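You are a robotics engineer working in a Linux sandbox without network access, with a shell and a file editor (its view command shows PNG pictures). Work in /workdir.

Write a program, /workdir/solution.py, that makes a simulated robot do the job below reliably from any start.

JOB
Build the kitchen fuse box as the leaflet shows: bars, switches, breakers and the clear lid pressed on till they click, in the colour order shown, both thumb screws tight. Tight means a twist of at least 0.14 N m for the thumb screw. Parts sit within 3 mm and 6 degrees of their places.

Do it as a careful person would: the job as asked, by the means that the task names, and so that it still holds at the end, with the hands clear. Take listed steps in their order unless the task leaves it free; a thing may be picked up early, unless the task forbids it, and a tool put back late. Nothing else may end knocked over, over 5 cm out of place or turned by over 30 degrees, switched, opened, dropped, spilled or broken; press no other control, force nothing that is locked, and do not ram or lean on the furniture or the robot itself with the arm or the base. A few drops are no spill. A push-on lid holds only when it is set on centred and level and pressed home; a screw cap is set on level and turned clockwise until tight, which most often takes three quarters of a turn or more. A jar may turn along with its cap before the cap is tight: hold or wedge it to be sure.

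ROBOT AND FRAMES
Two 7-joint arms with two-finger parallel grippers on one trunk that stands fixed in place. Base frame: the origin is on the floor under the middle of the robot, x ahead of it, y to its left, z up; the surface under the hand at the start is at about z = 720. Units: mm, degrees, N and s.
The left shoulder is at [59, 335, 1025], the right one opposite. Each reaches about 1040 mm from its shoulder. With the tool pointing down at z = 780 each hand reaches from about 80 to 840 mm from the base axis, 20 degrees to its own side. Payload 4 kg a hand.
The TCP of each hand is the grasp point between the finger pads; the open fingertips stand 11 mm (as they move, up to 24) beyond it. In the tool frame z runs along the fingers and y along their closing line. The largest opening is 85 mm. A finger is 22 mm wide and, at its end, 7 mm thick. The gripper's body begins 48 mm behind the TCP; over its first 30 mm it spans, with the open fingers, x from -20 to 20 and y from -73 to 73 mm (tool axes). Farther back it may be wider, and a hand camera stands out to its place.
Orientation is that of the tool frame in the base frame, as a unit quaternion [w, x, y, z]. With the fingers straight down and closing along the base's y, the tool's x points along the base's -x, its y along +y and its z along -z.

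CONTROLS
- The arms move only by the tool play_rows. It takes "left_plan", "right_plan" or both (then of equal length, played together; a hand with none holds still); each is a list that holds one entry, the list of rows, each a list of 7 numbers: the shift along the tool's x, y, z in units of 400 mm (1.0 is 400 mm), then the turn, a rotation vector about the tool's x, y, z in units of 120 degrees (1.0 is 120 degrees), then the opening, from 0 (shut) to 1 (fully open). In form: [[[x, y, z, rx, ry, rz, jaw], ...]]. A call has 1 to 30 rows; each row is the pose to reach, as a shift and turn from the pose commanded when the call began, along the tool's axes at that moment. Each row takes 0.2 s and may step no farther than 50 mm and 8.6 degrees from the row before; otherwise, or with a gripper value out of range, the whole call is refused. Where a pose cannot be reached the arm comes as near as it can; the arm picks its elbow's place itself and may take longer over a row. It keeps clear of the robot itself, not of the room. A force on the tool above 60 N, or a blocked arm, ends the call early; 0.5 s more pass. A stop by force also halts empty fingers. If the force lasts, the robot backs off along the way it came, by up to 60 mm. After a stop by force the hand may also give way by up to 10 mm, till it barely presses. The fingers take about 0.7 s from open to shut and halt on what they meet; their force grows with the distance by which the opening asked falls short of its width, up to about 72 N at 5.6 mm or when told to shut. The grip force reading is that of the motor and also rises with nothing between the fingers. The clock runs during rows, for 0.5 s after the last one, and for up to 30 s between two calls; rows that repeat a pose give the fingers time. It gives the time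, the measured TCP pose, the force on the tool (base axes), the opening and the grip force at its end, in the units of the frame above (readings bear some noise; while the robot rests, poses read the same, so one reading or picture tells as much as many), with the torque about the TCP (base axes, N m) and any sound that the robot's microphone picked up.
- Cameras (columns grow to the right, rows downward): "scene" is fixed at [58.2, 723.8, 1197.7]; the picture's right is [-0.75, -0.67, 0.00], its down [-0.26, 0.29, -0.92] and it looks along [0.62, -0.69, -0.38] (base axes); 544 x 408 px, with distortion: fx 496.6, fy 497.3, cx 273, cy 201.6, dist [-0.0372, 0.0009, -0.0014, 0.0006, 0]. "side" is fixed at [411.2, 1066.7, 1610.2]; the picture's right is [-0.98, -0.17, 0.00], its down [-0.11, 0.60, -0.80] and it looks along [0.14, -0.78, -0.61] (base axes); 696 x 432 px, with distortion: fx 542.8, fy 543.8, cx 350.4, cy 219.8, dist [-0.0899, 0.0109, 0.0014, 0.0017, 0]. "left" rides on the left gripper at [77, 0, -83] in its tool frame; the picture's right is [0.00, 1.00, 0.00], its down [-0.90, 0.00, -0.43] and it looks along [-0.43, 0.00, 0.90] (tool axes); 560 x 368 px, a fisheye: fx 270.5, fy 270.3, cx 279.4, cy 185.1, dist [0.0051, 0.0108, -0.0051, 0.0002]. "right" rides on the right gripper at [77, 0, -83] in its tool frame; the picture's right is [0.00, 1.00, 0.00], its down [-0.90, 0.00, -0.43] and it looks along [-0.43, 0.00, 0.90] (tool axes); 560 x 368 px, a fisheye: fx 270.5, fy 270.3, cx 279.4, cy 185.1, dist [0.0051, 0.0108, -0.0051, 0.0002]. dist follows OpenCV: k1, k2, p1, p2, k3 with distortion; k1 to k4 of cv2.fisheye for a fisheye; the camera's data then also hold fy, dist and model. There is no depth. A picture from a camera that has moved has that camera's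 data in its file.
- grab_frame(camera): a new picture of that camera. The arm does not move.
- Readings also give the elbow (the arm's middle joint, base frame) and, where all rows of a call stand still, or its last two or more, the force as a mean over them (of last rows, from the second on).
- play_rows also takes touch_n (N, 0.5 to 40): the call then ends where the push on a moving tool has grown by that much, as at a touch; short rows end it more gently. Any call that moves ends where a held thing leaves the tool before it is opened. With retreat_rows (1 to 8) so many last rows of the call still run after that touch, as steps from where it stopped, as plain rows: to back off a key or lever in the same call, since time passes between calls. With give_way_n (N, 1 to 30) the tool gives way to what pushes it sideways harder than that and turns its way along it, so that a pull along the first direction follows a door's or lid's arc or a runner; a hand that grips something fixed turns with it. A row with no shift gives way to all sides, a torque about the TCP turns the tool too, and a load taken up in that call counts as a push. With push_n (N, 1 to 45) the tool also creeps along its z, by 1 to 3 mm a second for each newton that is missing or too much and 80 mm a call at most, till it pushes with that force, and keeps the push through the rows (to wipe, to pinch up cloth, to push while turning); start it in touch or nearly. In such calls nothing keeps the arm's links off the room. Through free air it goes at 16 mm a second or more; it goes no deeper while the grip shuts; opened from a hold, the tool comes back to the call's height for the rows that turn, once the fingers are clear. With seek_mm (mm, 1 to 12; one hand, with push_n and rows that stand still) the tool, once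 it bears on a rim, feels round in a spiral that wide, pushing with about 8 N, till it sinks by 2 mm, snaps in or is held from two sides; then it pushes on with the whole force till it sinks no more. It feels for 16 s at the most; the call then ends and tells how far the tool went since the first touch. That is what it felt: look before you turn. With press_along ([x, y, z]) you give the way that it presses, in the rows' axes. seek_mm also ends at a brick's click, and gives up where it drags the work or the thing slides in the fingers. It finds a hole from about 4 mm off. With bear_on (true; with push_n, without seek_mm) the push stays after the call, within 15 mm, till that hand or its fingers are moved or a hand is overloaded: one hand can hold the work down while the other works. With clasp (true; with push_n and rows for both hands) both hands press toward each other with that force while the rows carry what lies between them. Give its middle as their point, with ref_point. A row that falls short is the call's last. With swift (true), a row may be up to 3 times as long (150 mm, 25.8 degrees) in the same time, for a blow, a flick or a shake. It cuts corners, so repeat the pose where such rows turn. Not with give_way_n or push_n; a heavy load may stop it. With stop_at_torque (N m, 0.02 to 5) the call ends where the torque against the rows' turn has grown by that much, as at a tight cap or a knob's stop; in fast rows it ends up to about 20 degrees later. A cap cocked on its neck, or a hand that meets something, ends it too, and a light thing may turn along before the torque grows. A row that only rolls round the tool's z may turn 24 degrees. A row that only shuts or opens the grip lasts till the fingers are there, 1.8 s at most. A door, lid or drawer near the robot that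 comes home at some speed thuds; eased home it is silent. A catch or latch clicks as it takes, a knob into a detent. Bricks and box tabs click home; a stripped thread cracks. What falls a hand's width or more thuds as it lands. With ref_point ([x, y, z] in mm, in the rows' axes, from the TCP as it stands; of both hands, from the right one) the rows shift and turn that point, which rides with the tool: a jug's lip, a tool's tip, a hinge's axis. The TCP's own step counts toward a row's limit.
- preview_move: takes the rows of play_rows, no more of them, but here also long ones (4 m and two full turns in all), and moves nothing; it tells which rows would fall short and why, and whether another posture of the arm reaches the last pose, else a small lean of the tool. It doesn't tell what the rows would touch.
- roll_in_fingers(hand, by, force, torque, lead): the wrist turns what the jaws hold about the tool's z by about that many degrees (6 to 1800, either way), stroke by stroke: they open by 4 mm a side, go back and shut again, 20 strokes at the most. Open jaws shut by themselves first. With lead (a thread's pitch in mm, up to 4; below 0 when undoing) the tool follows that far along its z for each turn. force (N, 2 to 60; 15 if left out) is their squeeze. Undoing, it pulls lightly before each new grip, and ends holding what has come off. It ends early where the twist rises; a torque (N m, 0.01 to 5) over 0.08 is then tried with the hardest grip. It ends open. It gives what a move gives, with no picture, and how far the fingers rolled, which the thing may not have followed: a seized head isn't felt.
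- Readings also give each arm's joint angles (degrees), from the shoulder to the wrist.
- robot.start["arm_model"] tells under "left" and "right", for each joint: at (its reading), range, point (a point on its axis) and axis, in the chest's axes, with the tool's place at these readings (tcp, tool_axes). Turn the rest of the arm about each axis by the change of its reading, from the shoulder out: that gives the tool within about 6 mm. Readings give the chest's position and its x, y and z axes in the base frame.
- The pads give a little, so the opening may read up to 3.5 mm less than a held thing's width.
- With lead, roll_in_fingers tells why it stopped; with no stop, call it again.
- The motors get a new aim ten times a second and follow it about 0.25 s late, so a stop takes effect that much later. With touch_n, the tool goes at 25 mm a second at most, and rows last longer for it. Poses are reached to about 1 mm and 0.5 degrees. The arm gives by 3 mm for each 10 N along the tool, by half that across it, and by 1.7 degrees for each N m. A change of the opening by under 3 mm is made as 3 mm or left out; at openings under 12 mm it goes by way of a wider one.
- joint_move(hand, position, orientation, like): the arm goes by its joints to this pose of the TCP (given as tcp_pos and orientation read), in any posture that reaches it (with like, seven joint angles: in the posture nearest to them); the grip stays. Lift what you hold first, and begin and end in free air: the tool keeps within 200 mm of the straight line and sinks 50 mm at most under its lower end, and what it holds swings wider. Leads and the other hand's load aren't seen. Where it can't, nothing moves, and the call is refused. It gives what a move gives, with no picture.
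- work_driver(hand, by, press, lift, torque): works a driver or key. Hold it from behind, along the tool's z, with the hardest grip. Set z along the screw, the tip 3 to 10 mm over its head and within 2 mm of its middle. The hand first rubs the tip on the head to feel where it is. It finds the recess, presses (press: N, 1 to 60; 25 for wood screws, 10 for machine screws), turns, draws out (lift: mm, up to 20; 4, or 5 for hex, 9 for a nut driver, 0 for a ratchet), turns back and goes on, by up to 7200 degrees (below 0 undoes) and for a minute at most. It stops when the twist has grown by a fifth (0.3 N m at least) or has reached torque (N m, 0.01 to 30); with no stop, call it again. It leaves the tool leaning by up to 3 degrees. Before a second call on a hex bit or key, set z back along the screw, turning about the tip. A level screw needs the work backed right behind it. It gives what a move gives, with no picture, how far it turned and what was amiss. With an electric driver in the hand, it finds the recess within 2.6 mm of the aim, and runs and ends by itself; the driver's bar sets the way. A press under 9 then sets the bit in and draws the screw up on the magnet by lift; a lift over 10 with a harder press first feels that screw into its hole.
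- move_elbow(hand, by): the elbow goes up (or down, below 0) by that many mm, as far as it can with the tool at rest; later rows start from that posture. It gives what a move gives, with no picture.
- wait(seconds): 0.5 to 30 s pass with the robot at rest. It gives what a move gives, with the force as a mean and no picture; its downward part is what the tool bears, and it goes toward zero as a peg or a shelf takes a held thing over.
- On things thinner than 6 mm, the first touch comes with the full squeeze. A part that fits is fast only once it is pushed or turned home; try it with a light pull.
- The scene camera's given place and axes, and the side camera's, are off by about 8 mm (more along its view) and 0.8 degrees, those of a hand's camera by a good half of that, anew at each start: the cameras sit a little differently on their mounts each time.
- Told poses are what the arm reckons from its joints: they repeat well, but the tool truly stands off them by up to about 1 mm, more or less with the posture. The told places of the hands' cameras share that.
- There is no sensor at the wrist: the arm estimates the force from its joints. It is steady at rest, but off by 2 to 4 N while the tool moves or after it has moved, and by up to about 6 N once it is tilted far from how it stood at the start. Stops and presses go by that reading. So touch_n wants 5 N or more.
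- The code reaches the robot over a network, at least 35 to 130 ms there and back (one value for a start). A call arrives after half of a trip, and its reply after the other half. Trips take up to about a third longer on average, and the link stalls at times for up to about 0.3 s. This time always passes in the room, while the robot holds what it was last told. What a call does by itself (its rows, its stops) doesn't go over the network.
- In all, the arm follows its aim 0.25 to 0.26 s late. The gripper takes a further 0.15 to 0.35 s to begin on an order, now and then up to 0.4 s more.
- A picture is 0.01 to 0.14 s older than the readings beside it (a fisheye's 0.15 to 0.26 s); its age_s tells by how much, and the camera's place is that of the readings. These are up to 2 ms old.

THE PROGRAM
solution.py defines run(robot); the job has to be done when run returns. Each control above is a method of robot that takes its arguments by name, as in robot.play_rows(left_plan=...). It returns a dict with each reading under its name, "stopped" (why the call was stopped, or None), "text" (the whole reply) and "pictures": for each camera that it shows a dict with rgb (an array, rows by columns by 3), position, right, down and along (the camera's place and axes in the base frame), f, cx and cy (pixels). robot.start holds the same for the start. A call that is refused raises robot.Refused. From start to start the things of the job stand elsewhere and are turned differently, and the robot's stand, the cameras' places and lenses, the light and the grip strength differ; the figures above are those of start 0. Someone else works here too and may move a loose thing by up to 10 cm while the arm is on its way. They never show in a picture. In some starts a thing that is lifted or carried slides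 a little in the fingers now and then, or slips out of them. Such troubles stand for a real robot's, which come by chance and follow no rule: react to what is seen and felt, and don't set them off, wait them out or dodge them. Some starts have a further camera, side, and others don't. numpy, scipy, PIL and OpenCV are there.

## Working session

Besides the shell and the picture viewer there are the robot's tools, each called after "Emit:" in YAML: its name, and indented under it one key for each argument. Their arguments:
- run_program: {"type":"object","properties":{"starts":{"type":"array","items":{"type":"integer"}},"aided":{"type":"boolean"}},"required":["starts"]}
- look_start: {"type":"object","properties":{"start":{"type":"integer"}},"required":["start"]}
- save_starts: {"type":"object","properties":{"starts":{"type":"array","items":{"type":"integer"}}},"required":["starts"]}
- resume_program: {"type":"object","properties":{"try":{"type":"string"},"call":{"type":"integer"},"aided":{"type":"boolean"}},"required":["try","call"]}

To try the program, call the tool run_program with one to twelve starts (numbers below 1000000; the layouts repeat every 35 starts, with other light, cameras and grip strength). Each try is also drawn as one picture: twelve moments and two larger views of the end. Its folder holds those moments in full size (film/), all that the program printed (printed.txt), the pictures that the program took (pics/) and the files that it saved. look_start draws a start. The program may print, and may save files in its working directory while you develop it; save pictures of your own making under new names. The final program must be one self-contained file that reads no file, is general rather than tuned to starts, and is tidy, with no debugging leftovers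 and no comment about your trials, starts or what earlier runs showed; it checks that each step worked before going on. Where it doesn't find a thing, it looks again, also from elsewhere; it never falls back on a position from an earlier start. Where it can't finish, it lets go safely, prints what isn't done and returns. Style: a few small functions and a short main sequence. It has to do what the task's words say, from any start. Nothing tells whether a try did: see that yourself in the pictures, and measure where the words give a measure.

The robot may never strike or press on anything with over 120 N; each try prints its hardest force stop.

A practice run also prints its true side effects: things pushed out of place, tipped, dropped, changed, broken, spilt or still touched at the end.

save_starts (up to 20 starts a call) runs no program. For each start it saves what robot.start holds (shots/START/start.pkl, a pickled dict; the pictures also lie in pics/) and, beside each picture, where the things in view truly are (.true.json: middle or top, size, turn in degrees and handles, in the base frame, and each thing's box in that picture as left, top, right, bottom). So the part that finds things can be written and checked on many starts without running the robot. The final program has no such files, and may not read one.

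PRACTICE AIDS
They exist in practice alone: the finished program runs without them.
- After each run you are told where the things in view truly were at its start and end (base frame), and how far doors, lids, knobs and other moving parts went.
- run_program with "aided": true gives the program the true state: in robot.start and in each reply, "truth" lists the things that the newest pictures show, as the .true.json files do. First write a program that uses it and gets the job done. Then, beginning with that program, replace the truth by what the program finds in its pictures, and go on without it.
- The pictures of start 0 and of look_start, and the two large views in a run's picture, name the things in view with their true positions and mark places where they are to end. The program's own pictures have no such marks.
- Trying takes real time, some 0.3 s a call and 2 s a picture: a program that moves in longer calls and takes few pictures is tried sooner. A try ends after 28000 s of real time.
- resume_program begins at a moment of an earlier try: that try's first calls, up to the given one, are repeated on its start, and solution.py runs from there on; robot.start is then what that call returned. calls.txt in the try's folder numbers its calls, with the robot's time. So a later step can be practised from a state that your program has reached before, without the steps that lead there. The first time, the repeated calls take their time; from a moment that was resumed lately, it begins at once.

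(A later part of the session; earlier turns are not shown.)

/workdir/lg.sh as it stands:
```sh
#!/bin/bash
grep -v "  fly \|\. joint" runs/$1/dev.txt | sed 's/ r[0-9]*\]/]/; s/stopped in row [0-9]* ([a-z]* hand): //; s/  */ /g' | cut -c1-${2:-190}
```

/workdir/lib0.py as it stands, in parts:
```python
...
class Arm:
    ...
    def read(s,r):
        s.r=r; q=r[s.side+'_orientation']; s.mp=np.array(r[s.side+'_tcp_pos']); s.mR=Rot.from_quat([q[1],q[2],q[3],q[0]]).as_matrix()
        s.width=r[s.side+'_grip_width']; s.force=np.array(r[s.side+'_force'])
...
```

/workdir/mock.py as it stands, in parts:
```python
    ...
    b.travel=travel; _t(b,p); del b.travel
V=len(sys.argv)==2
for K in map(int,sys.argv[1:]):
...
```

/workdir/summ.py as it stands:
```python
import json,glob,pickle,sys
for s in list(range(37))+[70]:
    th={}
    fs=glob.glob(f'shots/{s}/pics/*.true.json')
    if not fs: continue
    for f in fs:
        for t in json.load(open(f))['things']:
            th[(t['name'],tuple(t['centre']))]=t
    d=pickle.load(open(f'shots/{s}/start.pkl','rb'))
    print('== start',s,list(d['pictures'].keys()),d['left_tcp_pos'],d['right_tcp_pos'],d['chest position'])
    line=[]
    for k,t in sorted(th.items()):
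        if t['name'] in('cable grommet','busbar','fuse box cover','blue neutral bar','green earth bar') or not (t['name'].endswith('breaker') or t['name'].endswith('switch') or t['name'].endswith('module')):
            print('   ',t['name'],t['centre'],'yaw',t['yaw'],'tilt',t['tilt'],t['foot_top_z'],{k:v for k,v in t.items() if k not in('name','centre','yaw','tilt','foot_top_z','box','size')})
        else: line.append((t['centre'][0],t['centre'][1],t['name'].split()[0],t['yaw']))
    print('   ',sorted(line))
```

```bash
cd /workdir; cat >> mock.py <<'E'
E
python3 - <<'E'
s=open('/workdir/mock.py').read()
s=s.replace("V=len(sys.argv)==2","""_tk=turn_knob
def turn_knob(*a):
    g,f,t=_tk(*a); M.strokes+=1; return g,f,0.25*(M.strokes%24 in(0,23))
V=len(sys.argv)==2""")
open('/workdir/mock.py','w').write(s)
E
python3 summ.py 2>/dev/null | cut -c1-220 | head -40
```

```text
== start 0 ['scene', 'right', 'left', 'side'] [499.4, 215.0, 1059.4] [513.4, -293.0, 1038.3] [0.0, 0.0, 1024.9]
    blue neutral bar [516.0, -193.0, 737.0] yaw 44.0 tilt 76 [720.0, 754.0] {}
    busbar [592.0, 30.0, 743.0] yaw -90.0 tilt 0 [732.0, 754.0] {}
    cable grommet [535.0, 81.0, 746.0] yaw 8.0 tilt 0 [732.0, 761.0] {}
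    cable grommet [540.0, -18.0, 746.0] yaw -90.0 tilt 0 [732.0, 761.0] {}
    cable grommet [570.0, 158.0, 746.0] yaw -134.0 tilt 0 [732.0, 761.0] {}
    fuse box cover [707.0, 293.0, 749.0] yaw -90.0 tilt 0 [732.0, 766.0] {}
    green earth bar [827.0, -308.0, 727.0] yaw 100.0 tilt 90 [720.0, 734.0] {}
    [(653.0, -365.0, 'orange', -90.0), (653.0, -300.0, 'earth', -90.0), (653.0, -235.0, 'black', -90.0), (653.0, -165.0, 'blue', -90.0), (755.0, -365.0, 'purple', -90.0), (755.0, -320.0, 'blank', -90.0), (755.0, -275.0, 
== start 1 ['scene', 'right', 'left', 'side'] [530.8, 334.2, 992.5] [518.8, -160.5, 1022.1] [0.1, 0.2, 1024.8]
    blue neutral bar [503.0, -131.0, 734.0] yaw 86.0 tilt 0 [720.0, 748.0] {}
    busbar [592.0, 130.0, 743.0] yaw -90.0 tilt 0 [732.0, 754.0] {}
    cable grommet [524.0, 231.0, 746.0] yaw -123.0 tilt 0 [732.0, 761.0] {}
    cable grommet [540.0, 82.0, 746.0] yaw -90.0 tilt 0 [732.0, 761.0] {}
    cable grommet [540.0, 146.0, 746.0] yaw -90.0 tilt 0 [732.0, 761.0] {}
    fuse box cover [707.0, 393.0, 749.0] yaw -90.0 tilt 0 [732.0, 766.0] {}
    green earth bar [519.0, -199.0, 738.0] yaw -170.0 tilt 94 [719.0, 757.0] {}
    [(653.0, -265.0, 'orange', -90.0), (653.0, -200.0, 'earth', -90.0), (653.0, -135.0, 'black', -90.0), (653.0, -65.0, 'blue', -90.0), (755.0, -265.0, 'purple', -90.0), (755.0, -220.0, 'blank', -90.0), (755.0, -175.0, '
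== start 2 ['scene', 'right', 'left', 'side'] [504.9, 200.4, 1051.7] [513.3, -305.7, 993.0] [-0.1, -0.3, 1024.8]
    blue neutral bar [575.0, -251.0, 739.0] yaw -169.0 tilt 90 [732.0, 746.0] {}
    busbar [592.0, -20.0, 743.0] yaw -90.0 tilt 0 [732.0, 754.0] {}
    cable grommet [505.0, 118.0, 725.0] yaw -79.0 tilt 90 [720.0, 730.0] {}
    cable grommet [540.0, -68.0, 746.0] yaw -90.0 tilt 0 [732.0, 761.0] {}
    cable grommet [540.0, -4.0, 746.0] yaw -90.0 tilt 0 [732.0, 761.0] {}
    fuse box cover [707.0, 243.0, 749.0] yaw -90.0 tilt 0 [732.0, 766.0] {}
    green earth bar [554.0, -340.0, 739.0] yaw 93.0 tilt 90 [732.0, 746.0] {}
    [(536.0, -450.0, 'blank', -103.0), (653.0, -415.0, 'orange', -90.0), (653.0, -350.0, 'earth', -90.0), (653.0, -285.0, 'black', -90.0), (653.0, -215.0, 'blue', -90.0), (755.0, -415.0, 'purple', -90.0), (755.0, -325.0,
== start 3 ['scene', 'right', 'left', 'side'] [516.5, 170.3, 992.9] [486.5, -242.5, 1014.1] [-0.1, -0.2, 1024.7]
    blue neutral bar [541.0, -257.0, 739.0] yaw 27.0 tilt 90 [732.0, 746.0] {}
    busbar [592.0, -20.0, 743.0] yaw -90.0 tilt 0 [732.0, 754.0] {}
    cable grommet [493.0, 65.0, 725.0] yaw 45.0 tilt 90 [720.0, 730.0] {}
    cable grommet [540.0, -68.0, 746.0] yaw -90.0 tilt 0 [732.0, 761.0] {}
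    cable grommet [540.0, -4.0, 746.0] yaw -90.0 tilt 0 [732.0, 761.0] {}
    fuse box cover [707.0, 243.0, 749.0] yaw -90.0 tilt 0 [732.0, 766.0] {}
    green earth bar [539.0, -345.0, 739.0] yaw -2.0 tilt 90 [732.0, 746.0] {}
    [(506.0, -423.0, 'blank', -180.0), (642.0, -361.0, 'earth', -74.0), (653.0, -415.0, 'orange', -90.0), (653.0, -285.0, 'black', -90.0), (653.0, -215.0, 'blue', -90.0), (755.0, -415.0, 'purple', -90.0), (755.0, -325.0,
== start 4 ['scene', 'right', 'left', 'side'] [510.0, 187.9, 974.2] [536.4, -325.0, 985.0] [-0.1, 0.2, 1024.9]
    blue neutral bar [525.0, -169.0, 739.0] yaw -118.0 tilt 90 [732.0, 746.0] {}
    busbar [592.0, 30.0, 743.0] yaw -90.0 tilt 0 [732.0, 754.0] {}
    cable grommet [540.0, -18.0, 746.0] yaw -90.0 tilt 0 [732.0, 761.0] {}
```

Emit:
run_program:
  starts: [37,39]
  aided: true

```text
start 37: the program ran to its end; ended at 2189 s after 1116 calls; force stops 0; side effects: none; picture: runs/021_start37/film.png
truly, at the start (base frame, mm): cable grommet middle [505.0, 118.0, 725.0], turned -79.0 degrees; cable grommet middle [540.0, -4.0, 746.0], turned -90.0 degrees; cable grommet middle [540.0, -68.0, 746.0], turned -90.0 degrees; busbar middle [592.0, -20.0, 743.0], turned -90.0 degrees; fuse box cover middle [707.0, 243.0, 749.0], turned -90.0 degrees; blue neutral bar middle [575.0, -251.0, 739.0], turned -169.0 degrees; green earth bar middle [554.0, -340.0, 739.0], turned 93.0 degrees; main switch middle [755.0, -225.0, 770.0], turned -90.0 degrees; earth leakage switch middle [653.0, -350.0, 770.0], turned -90.0 degrees; purple breaker middle [755.0, -415.0, 770.0], turned -90.0 degrees; blue breaker middle [653.0, -215.0, 770.0], turned -90.0 degrees; black breaker middle [755.0, -325.0, 770.0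], turned -90.0 degrees; black breaker middle [653.0, -285.0, 770.0], turned -90.0 degrees; orange breaker middle [653.0, -415.0, 770.0], turned -90.0 degrees; green breaker middle [755.0, -280.0, 770.0], turned -90.0 degrees; blank module middle [536.0, -450.0, 741.0], turned -103.0 degrees
truly, at the end (base frame, mm): cable grommet middle [544.0, -288.0, 737.0], turned -179.0 degrees; cable grommet middle [790.0, 15.0, 757.0], turned -90.0 degrees; cable grommet middle [790.0, -95.0, 757.0], turned -90.0 degrees; busbar middle [663.0, -12.0, 746.0], turned -90.0 degrees; fuse box cover middle [706.0, -39.0, 789.0], turned -90.0 degrees; blue neutral bar middle [762.0, 2.0, 749.0], turned 90.0 degrees; green earth bar middle [762.0, -82.0, 749.0], turned 90.0 degrees; main switch middle [706.0, -122.0, 776.0], turned -90.0 degrees; earth leakage switch middle [706.0, -86.0, 776.0], turned -90.0 degrees; purple breaker middle [706.0, -58.0, 776.0], turned -90.0 degrees; blue breaker middle [706.0, -40.0, 776.0], turned -90.0 degrees; black breaker middle [706.0, -3.0, 776.0], turned -90.0 degrees; black breaker middle [706.0, -21.0, 776.0], turned -90.0 degrees; orange breaker middle [706.0, 16.0, 776.0], turned -90.0 degrees; green breaker middle [707.0, 34.0, 776.0], turned -90.0 degrees; blank module middle [707.0, 52.0, 771.0], turned 90.0 degrees
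Trouble: the hand has no room with the grommet
Trouble: something is in the way of the grommet
Trouble: something is in the way of the grommet
Trouble: the grommet was not grasped as planned
Trouble: the thumb screw was not grasped as planned
Not done: grommet
calls 1116 pics 140 t 2189.2 real 3207 cpu 228

start 39: the program ran to its end; ended at 2040 s after 1037 calls; force stops 0; side effects: none; picture: runs/021_start39/film.png
truly, at the start (base frame, mm): cable grommet middle [556.0, 142.0, 746.0], turned -33.0 degrees; cable grommet middle [540.0, 46.0, 746.0], turned -90.0 degrees; cable grommet middle [540.0, -18.0, 746.0], turned -90.0 degrees; busbar middle [592.0, 30.0, 743.0], turned -90.0 degrees; fuse box cover middle [707.0, 293.0, 749.0], turned -90.0 degrees; blue neutral bar middle [525.0, -169.0, 739.0], turned -118.0 degrees; green earth bar middle [532.0, -318.0, 739.0], turned -102.0 degrees; main switch middle [755.0, -175.0, 770.0], turned -90.0 degrees; earth leakage switch middle [523.0, -398.0, 750.0], turned -109.0 degrees; purple breaker middle [755.0, -365.0, 770.0], turned -90.0 degrees; blue breaker middle [653.0, -165.0, 770.0], turned -90.0 degrees; black breaker middle [755.0, -275.0, 770.0], turned -90.0 degrees; black breaker middle [653.0, -235.0, 770.0], turned -90.0 degrees; orange breaker middle [653.0, -365.0, 770.0], turned -90.0 degrees; green breaker middle [755.0, -230.0, 770.0], turned -90.0 degrees; blank module middle [755.0, -320.0, 765.0], turned -90.0 degrees
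truly, at the end (base frame, mm): cable grommet middle [790.0, 64.0, 757.0], turned -90.0 degrees; cable grommet middle [790.0, 9.0, 757.0], turned -90.0 degrees; cable grommet middle [790.0, -45.0, 757.0], turned -90.0 degrees; busbar middle [664.0, 38.0, 746.0], turned -90.0 degrees; fuse box cover middle [706.0, 9.0, 789.0], turned -90.0 degrees; blue neutral bar middle [762.0, 52.0, 749.0], turned 90.0 degrees; green earth bar middle [762.0, -32.0, 749.0], turned 90.0 degrees; main switch middle [706.0, -73.0, 776.0], turned -90.0 degrees; earth leakage switch middle [706.0, -36.0, 776.0], turned -90.0 degrees; purple breaker middle [706.0, -9.0, 776.0], turned -90.0 degrees; blue breaker middle [706.0, 10.0, 776.0], turned -90.0 degrees; black breaker middle [706.0, 46.0, 776.0], turned -90.0 degrees; black breaker middle [706.0, 28.0, 776.0], turned -90.0 degrees; orange breaker middle [706.0, 65.0, 776.0], turned -90.0 degrees; green breaker middle [707.0, 83.0, 776.0], turned -90.0 degrees; blank module middle [706.0, 102.0, 771.0], turned -90.0 degrees
Trouble: the thumb screw is not where it was
Trouble: the thumb screw is not where it was
Trouble: the thumb screw is not where it was
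Trouble: the thumb screw was not grasped as planned
The fuse box is built.
calls 1037 pics 134 t 2040.3 real 3042 cpu 285
```

```bash
cd /workdir; ./lg.sh 021_start37 190 | grep -v "^ *[a-z].* up\[" | grep -v "knob \|  box \[" | head -120
```

```text
[57 t88] box [701.9 -36. 729.5 0.3 0. 0.4] 0.43
[106 t191] calibrated [706.5 -38.9 732. 0. 0. 0. ] 0.6 [(array([ 0.5, -2.9, -0.6, 0.1, 0.6, 0.6]), array([143.8, 142.5, 134.6], dtype=float32)), (array([ 1.5, -5.8, 0.9, -0.1, 0.1, 0. ]), ar
[106 t191] stock True [('leaflet', array([938.8, 26. , 849.2])), ('clutter', array([706.5, -38.9, 732. ])), ('cloth', array([ 633. , -612. , 782.5]))] 
[106 t191] HOP grommet [540.2 -3.4 746.4] up[ 0. -0. 1.] yaw-90 left w32 lean 30>30 cost 5.3 to [790. 16.1 773. ] up [0. 0. 1.]
[112 t234] sight grommet [-0. 0.6 -0.1 -0. 0.1 -0.1] [0.76, 0.76] TRUE cable grommet [-0.2 -1.2 -0.3] yaw-90.0 tilt0
[122 t249] load [-1.5 -0.2 2.1 0.1 -2. -0. ] 0.48 w31.9 g[-0.5 0. 0.9] TRUE cable grommet [ 0.2 -1.8 1.2] yaw-90.0 tilt0
[122 t249] box [0.12, 0.1, -2.42, -0.05, 0.07, -0.09] [0.54, 0.55]
[126 t253] load [ 0.1 -0.3 -0. 0. 0.1 0.1] 0.54 w31.9 g[-0.5 -0. 0.8] TRUE cable grommet [ 0.4 -1.8 1.2] yaw-90.0 tilt2
[126 t253] box [0.05, 0.23, -2.18, 0.06, 0.05, -0.02] [0.54, 0.54]
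[128 t256] in at [-0.1 0.3 15. -0.1 -0.1 0.3] release 16.0
[134 t262] box [0.16, -0.08, -2.32, -0.01, 0.01, -0.01] [0.59, 0.58]
[134 t262] sight grommet [ 0.1 0. -1.3 -0.1 0.6 0.1] [0.82, 0.51, 0.81] TRUE cable grommet [ 0.7 -1. 3.6] yaw-90.0 tilt0
[134 t262] check [0.1 0.6]
[134 t262] FITTED grommet
[134 t262] search grommet [505. 118.2 725. ] up[ 1. -0. 0.] yaw-81
[146 t286] found [504.8 118.7 725. ] up[ 1. -0. -0.] yaw101 0.59 TRUE cable grommet [ 0.2 -0.7 0. ] yaw-79.0 tilt90
[146 t286] HOP grommet [504.8 118.7 725. ] up[ 1. -0. -0.] yaw101 left w32 lean 30>60 cost 8.1 to [ 580. -392. 746.4] up [0. 0. 1.]
[151 t300] sight grommet [-1.4 0.5 -1. -0.1 0.1 -1.8] [0.44, 0.46] TRUE cable grommet [ 1.6 -1.2 1. ] yaw-79.0 tilt90
[159 t314] load [-0.6 0.1 2.4 0. 1.8 -0. ] 0.48 w31.9 g[-0.9 0. 0.5] TRUE cable grommet [-0.3 -1.5 2.7] yaw60.0 tilt0
[169 t337] sight grommet [-2.9 -1.1 -0.2 0. -0. -0.1] [0.64, 0.64] TRUE cable grommet [ 2.2 0.7 -0.2] yaw59.0 tilt0
[169 t337] way up [ 576.8 -392.7 746.2] up[-0. 0. -1.] yaw60 TRUE cable grommet [ 2.2 0.7 -0.2] yaw59.0 tilt0
[169 t337] HOP grommet [ 576.8 -392.7 746.2] up[-0. 0. -1.] yaw60 left w32 lean 45>45 cost 21.2 to [ 544. -288. 737.] up [1. 0. 0.]
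[178 t364] sight grommet [-0.6 4.1 -1. 0. -0.1 -6.4] [0.3, 0.36] TRUE cable grommet [ 2.8 -3.4 0.8] yaw59.0 tilt0
[189 t386] load [-1.1 0.1 3.4 0. 0. -0.1] 0.56 w31.9 g[-0.7 -0. 0.7] TRUE cable grommet [ 0.2 -1.8 2.1] yaw-180.0 tilt90
[193 t392] HOP grommet [ 543.9 -287.6 737. ] up[ 1. 0. -0.] yaw-180 right w32 lean 30>60 cost 10.2 to [790. -38.9 773. ] up [0. 0. 1.]
[203 t418] sight grommet [-1.5 -2. -0.6 -0. -0. -1.1] [0.6, 0.56] TRUE cable grommet [1.6 0.6 0.6] yaw180.0 tilt90
[213 t440] load [-1.6 0.2 2.2 0. -3.4 0.1] 0.52 w31.9 g[-0.9 -0. 0.5] TRUE cable grommet [ 1. -0.5 2.3] yaw-90.0 tilt180
[213 t440] box [0.68, -0.66, -2.09, 0.02, 0.06, -0.03] [0.61, 0.61]
[213 t440] Trouble: the hand has no room with the grommet
[219 t451] load [ 0.4 0.1 1.4 0. 4.8 -0.2] 0.56 w31.9 g[0.4 0. 0.9] TRUE cable grommet [ 1.8 -2.3 2.5] yaw-180.0 tilt94
[223 t456] search grommet [ 543. -288.4 737. ] up[1. 0. 0.] yaw-180
[237 t479] found [ 542.8 -291.4 737. ] up[1. 0. 0.] yaw0 0.62 TRUE cable grommet [1.2 0.4 0. ] yaw-180.0 tilt90
[237 t479] HOP grommet [ 542.8 -291.4 737. ] up[1. 0. 0.] yaw0 left w32 lean 30>60 cost 8.1 to [ 580. -392. 746.4] up [0. 0. 1.]
[243 t495] sight grommet [ 1.6 2.5 -0.4 0. 0. -1.4] [0.43, 0.44] TRUE cable grommet [-0.4 -2.1 0.4] yaw-180.0 tilt90
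[254 t517] load [ 0.6 -0. 2.5 0.1 1.6 -0.1] 0.42 w31.9 g[-0.9 0. 0.5] TRUE cable grommet [-0.5 -2. 2.1] yaw60.0 tilt1
[256 t522] . play_ touch8 [ 559.9 -381.8 775.4] F [ 1. -0.5 1.9] M [0.12, 0.37, -0.23] touch
[256 t522] lower short 11.5
[256 t522] Trouble: something is in the way of the grommet
[260 t532] load [-0.2 0. 0.1 0.1 -0.7 -0.1] 0.34 w31.9 g[ 0.5 -0. 0.9] TRUE cable grommet [ 0.3 -1.5 2.3] yaw-88.0 tilt91
[264 t538] search grommet [584.3 100.5 737. ] up[1. 0. 0.] yaw90
[276 t558] found [583.6 100.1 737. ] up[ 1. -0. -0.] yaw92 0.60 TRUE cable grommet [ 0.4 -1.1 0. ] yaw-89.0 tilt90
[276 t558] HOP grommet [583.6 100.1 737. ] up[ 1. -0. -0.] yaw92 left w32 lean 30>60 cost 8.9 to [ 580. -392. 746.4] up [0. 0. 1.]
[281 t575] sight grommet [-0.9 1.3 -0.5 -0. -0. -0. ] [0.46, 0.46] TRUE cable grommet [ 1.3 -2.4 0.5] yaw-89.0 tilt90
[289 t589] load [ 0.6 -0.1 1.7 -0. 1.9 0.1] 0.33 w31.9 g[-0.9 -0. 0.5] TRUE cable grommet [ 0.5 -1.1 1.6] yaw60.0 tilt1
[291 t594] . play_ touch8 [ 559.1 -381.8 774.9] F [1.5 1.1 1.7] M [-0.05, 0.12, -0.26] touch
[291 t594] lower short 12.3
[291 t594] Trouble: something is in the way of the grommet
[295 t604] load [-0.3 0.5 0.1 -0.1 -1.1 0.1] 0.42 w31.9 g[0.5 0. 0.9] TRUE cable grommet [-0.5 -1.5 1.4] yaw179.0 tilt91
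[299 t609] search grommet [ 544.2 -287.1 737. ] up[ 1. -0. 0.] yaw-0
[315 t640] found [ 541.8 -285.9 737. ] up[ 1. -0. -0.] yaw89 0.60 TRUE cable grommet [ 2.2 -2.1 0. ] yaw180.0 tilt90
[315 t640] HOP grommet [ 541.8 -285.9 737. ] up[ 1. -0. -0.] yaw89 right w29 lean 0>0 cost 15.9 to [584. 100. 737.] up [-1. -0. 0.]
[320 t658] sight grommet [ 1. -1.1 0.1 0. -0. 1.1] [0.47, 0.46] TRUE cable grommet [ 1.2 -1. -0.1] yaw180.0 tilt90
[325 t666] Trouble: the grommet was not grasped as planned
[325 t666] GIVING UP grommet
[325 t666] HOP grommet [540. -67.4 746.4] up[-0. 0. 1.] yaw-90 right w32 lean 15>15 cost 4.6 to [790. -93.9 773. ] up [0. 0. 1.]
[329 t672] sight grommet [-0.4 0.2 -0.3 -0. 0.1 -0.6] [0.7, 0.7] TRUE cable grommet [ 0.4 -0.8 -0.1] yaw-90.0 tilt0
[337 t683] load [-2.7 -0.2 4.2 0.2 -1.7 -0. ] 0.62 w31.9 g[-0.3 -0. 1. ] TRUE cable grommet [ 1.9 -1. 4.5] yaw-90.0 tilt0
[337 t683] box [-0.35, -0.44, -1.91, -0.06, 0.06, 0.0] [0.61, 0.61]
[341 t687] load [-0.2 -0. 0.2 0. 0. -0.1] 0.63 w31.9 g[-0.3 -0. 1. ] TRUE cable grommet [ 2.3 -0. 4.8] yaw-90.0 tilt2
[341 t687] box [-0.68, -0.72, -2.86, -0.1, 0.06, 0.03] [0.59, 0.58]
[343 t690] . play_ touch6 [784.1 -94.4 808.7] F [-0.3 0.8 0.2] M [-0.1, 0.05, 0.16] touch
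[343 t690] in at [-0.9 -0.1 25.1 -0.1 0.1 0.1] release 16.0
[350 t698] box [-0.43, -0.67, -2.78, -0.07, 0.09, 0.09] [0.64, 0.64]
[350 t698] sight grommet [-0.7 0.1 0.1 -0. -0.7 0.5] [0.79, 0.33, 0.73] TRUE cable grommet [ 2. -0.6 2.8] yaw-90.0 tilt0
[350 t698] check [0.7 0.9]
[350 t698] FITTED grommet
[350 t698] search blue bar [ 575.3 -250.4 739. ] up[ 1. -0. 0.] yaw11
[362 t718] found [ 574.1 -250.8 739. ] up[ 1. -0. 0.] yaw11 0.67 TRUE blue neutral bar [ 0.9 -0.2 0. ] yaw-169.0 tilt90
[362 t718] HOP blue bar [ 574.1 -250.8 739. ] up[ 1. -0. 0.] yaw11 right w27 lean 0>0 cost 22.8 to [ 492. -236. 727.] up [-1. -0. 0.]
[366 t729] sight blue bar [ 0.5 -0.2 -0.6 0. -0. -0.1] [0.64, 0.64] TRUE blue neutral bar [ 0.4 -0. 0.6] yaw-169.0 tilt90
[374 t741] load [-0.1 0.1 1.4 0.1 1.5 -0. ] 0.55 w27.9 g[-0. 0. 1.] TRUE blue neutral bar [ 1.4 -0.6 1.3] yaw-90.0 tilt90
[378 t747] HOP blue bar [ 492.5 -235.8 727. ] up[-1. 0. -0.] yaw-90 left w56 lean 60>30 cost 16.9 to [584. 100. 745.5] up [0. 0. 1.]
[384 t764] sight blue bar [ 1.3 0.9 -0.5 -0. 0. -0.6] [0.53, 0.52] TRUE blue neutral bar [ 0.3 -1.1 0.5] yaw-90.0 tilt90
[386 t768] lower short 1.3
[394 t787] load [-0.3 -0.3 0.8 0. -1.3 0. ] 0.48 w56.1 g[0.5 0. 0.9] TRUE blue neutral bar [ 0.7 -2.4 0.9] yaw29.0 tilt0
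[398 t794] HOP blue bar [583.3 100.3 745.5] up[-0. -0. 1.] yaw30 left w56 lean 30>30 cost 6.9 to [762.5 3.1 748.5] up [0. 0. 1.]
[404 t805] sight blue bar [ 1. -0.4 -0.2 0.1 0. -0.9] [0.47, 0.48] TRUE blue neutral bar [-0.3 -1.9 0.7] yaw30.0 tilt0
[414 t823] load [-0.3 -0.2 0.4 0.2 0.5 -0.2] 0.35 w56.1 g[-0.5 -0. 0.9] TRUE blue neutral bar [ 0.4 -2. 1.3] yaw90.0 tilt0
[414 t823] box [0.4, 0.17, -2.49, -0.06, 0.14, 0.06] [0.56, 0.55]
[418 t828] load [-0.4 0.2 0.4 0.2 0.1 -0.2] 0.35 w56.1 g[-0.5 -0. 0.9] TRUE blue neutral bar [ 0.3 -1.3 1.9] yaw90.0 tilt0
[418 t828] box [0.47, 0.11, -2.45, -0.0, 0.14, 0.02] [0.55, 0.55]
[420 t832] . play_ touch6 [759.7 1.7 773.8] F [ 1.4 -0.4 0.1] M [0.11, 0.35, -0.02] touch
[422 t835] . play_ touch6 [759.9 1.7 773.9] F [ 0.9 0.7 -0.6] M [0.06, 0.35, -0.07] touch
[424 t837] . play_ touch6 [759.2 1.6 770.5] F [1.7 0.9 1.6] M [-0.01, 0.34, -0.18] touch
[424 t837] in at [-0.3 -0.3 2.5 0.2 -0.2 0.1] release 0.0
[425 t840] . play_ push_25 [758.8 1.8 769.1] F [-2.9 3.5 25. ] M [0.16, 0.39, -0.03] heard: snap
[425 t840] pressed [-0.7 -0.1 1.1 -0.3 -1.6 0.1] True
[427 t843] FITTED blue bar
[427 t843] search green bar [ 553.6 -338.9 739. ] up[ 1. -0. -0.] yaw-87
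[441 t870] found [ 570. -372.9 739. ] up[ 1. -0. 0.] yaw-87 0.70 TRUE green earth bar [ 2. -1.1 0. ] yaw93.0 tilt90
[441 t870] HOP green bar [ 570. -372.9 739. ] up[ 1. -0. 0.] yaw-87 right w56 lean 0>0 cost 19.6 to [ 568. -372. 739.] up [1. 0. 0.]
[445 t880] sight green bar [ 1.1 0.6 -0.3 -0. -0. -0.5] [0.61, 0.61] TRUE green earth bar [ 0.8 -1.6 0.3] yaw93.0 tilt90
[454 t898] load [-1.2 -0.3 2.9 0.3 0.1 -0.3] 0.52 w56.1 g[0. 0. 1.] TRUE green earth bar [ 1. -0.6 2.9] yaw-119.0 tilt90
[458 t905] HOP green bar [ 567.4 -371.8 739. ] up[ 1. 0. -0.] yaw60 left w56 lean 45>45 cost 13.7 to [ 568. -372. 745.5] up [0. 0. 1.]
[465 t928] sight green bar [ 2.2 1.9 -2. 0. 0. -0.2] [0.44, 0.44] TRUE green earth bar [ 0.4 -2. 2. ] yaw-120.0 tilt90
[473 t944] load [ 0. 0. 1.2 -0.2 -0.4 0.2] 0.34 w56.1 g[-0.7 -0. 0.7] TRUE green earth bar [-0.2 -1.1 2.8] yaw60.0 tilt0
[477 t951] HOP green bar [ 568.6 -371.8 745.5] up[-0. -0. 1.] yaw-120 right w56 lean 15>15 cost 4.7 to [762.5 -80.9 748.5] up [0. 0. 1.]
[485 t965] sight green bar [-0.6 -1.1 -0.4 0. 0. -0.2] [0.51, 0.51] TRUE green earth bar [ 0. -0.1 0.9] yaw60.0 tilt0
[493 t978] load [-0.5 0.3 0.2 -0. 0. -0.1] 0.45 w56.1 g[-0.3 0. 1. ] TRUE green earth bar [ 1.4 -0.2 0.9] yaw90.0 tilt0
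[493 t978] box [-0.42, -0.81, -3.1, -0.14, 0.08, 0.08] [0.6, 0.59]
[497 t982] load [-0.1 0.1 0.2 -0. 0.2 -0. ] 0.46 w56.1 g[-0.3 0. 1. ] TRUE green earth bar [0.9 0.3 1.1] yaw90.0 tilt0
[497 t982] box [-0.39, -0.57, -3.0, -0.13, 0.06, 0.11] [0.59, 0.59]
[499 t987] . play_ touch6 [758.5 -81. 768.7] F [-1. 0. 0.2] M [-0.02, -0.23, -0.03] touch
[499 t987] in at [ 0.3 -0.2 3.3 -0.2 0.2 0.1] release 0.0
[500 t989] . play_ push_25 [758.3 -81. 768.3] F [-5.3 -1.4 25.5] M [-0.23, -0.06, -0.18] 
[501 t991] . play_ push_35 [758.6 -81.4 765.1] F [-8.3 -3.6 36.3] M [-0.21, -0.22, -0.04] heard: snap
[501 t991] pressed [ 0.4 -0.6 -0.3 0.2 -1.9 0.1] True
[503 t995] FITTED green bar
[503 t995] HOP busbar [591.8 -19.3 742.8] up[-0. 0. 1.] yaw90 left w12 lean 0>0 cost 1.9 to [663.5 -11. 745.8] up [0. 0. 1.]
[511 t1010] sight busbar [-0.4 1.1 -2. -0.2 0. 0.1] [0.58, 0.58] TRUE busbar [ 0.6 -1.8 2.2] yaw-90.0 tilt0
[519 t1020] load [ 0.1 0.3 1.4 -0.1 -0.2 0. ] 0.65 w12.1 g[-0. -0. 1.] TRUE busbar [ 0.5 -1.8 3.6] yaw-90.0 tilt0
[519 t1020] box [-0.8, -0.32, -2.57, -0.11, 0.07, -0.1] [0.52, 0.52]
[523 t1025] load [-0. 0. 0.2 -0.1 0.1 0.1] 0.50 w12.1 g[-0. -0. 1.] TRUE busbar [ 0.4 -1.9 4. ] yaw-90.0 tilt0
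[523 t1025] box [-0.64, -0.01, -2.51, -0.17, 0.09, -0.1] [0.49, 0.5]
[525 t1030] . play_ touch6 [653.6 30.6 774.4] F [ 0.2 -0.2 0.5] M [0.04, 0.02, 0.05] touch
[525 t1030] in at [ 0.3 0.1 2.7 -0.2 -0.2 -0.2] release 0.0
[532 t1037] box [-0.7, -0.19, -2.51, -0.14, 0.02, -0.07] [0.52, 0.52]
[532 t1037] sight busbar [-0.3 0.1 -1.4 0.6 -0.3 -0.1] [0.71, 0.71, 0.58] TRUE busbar [ 0.5 -2. 4.1] yaw-90.0 tilt0
[532 t1037] check [0.4 0.6]
[532 t1037] FITTED busbar
```

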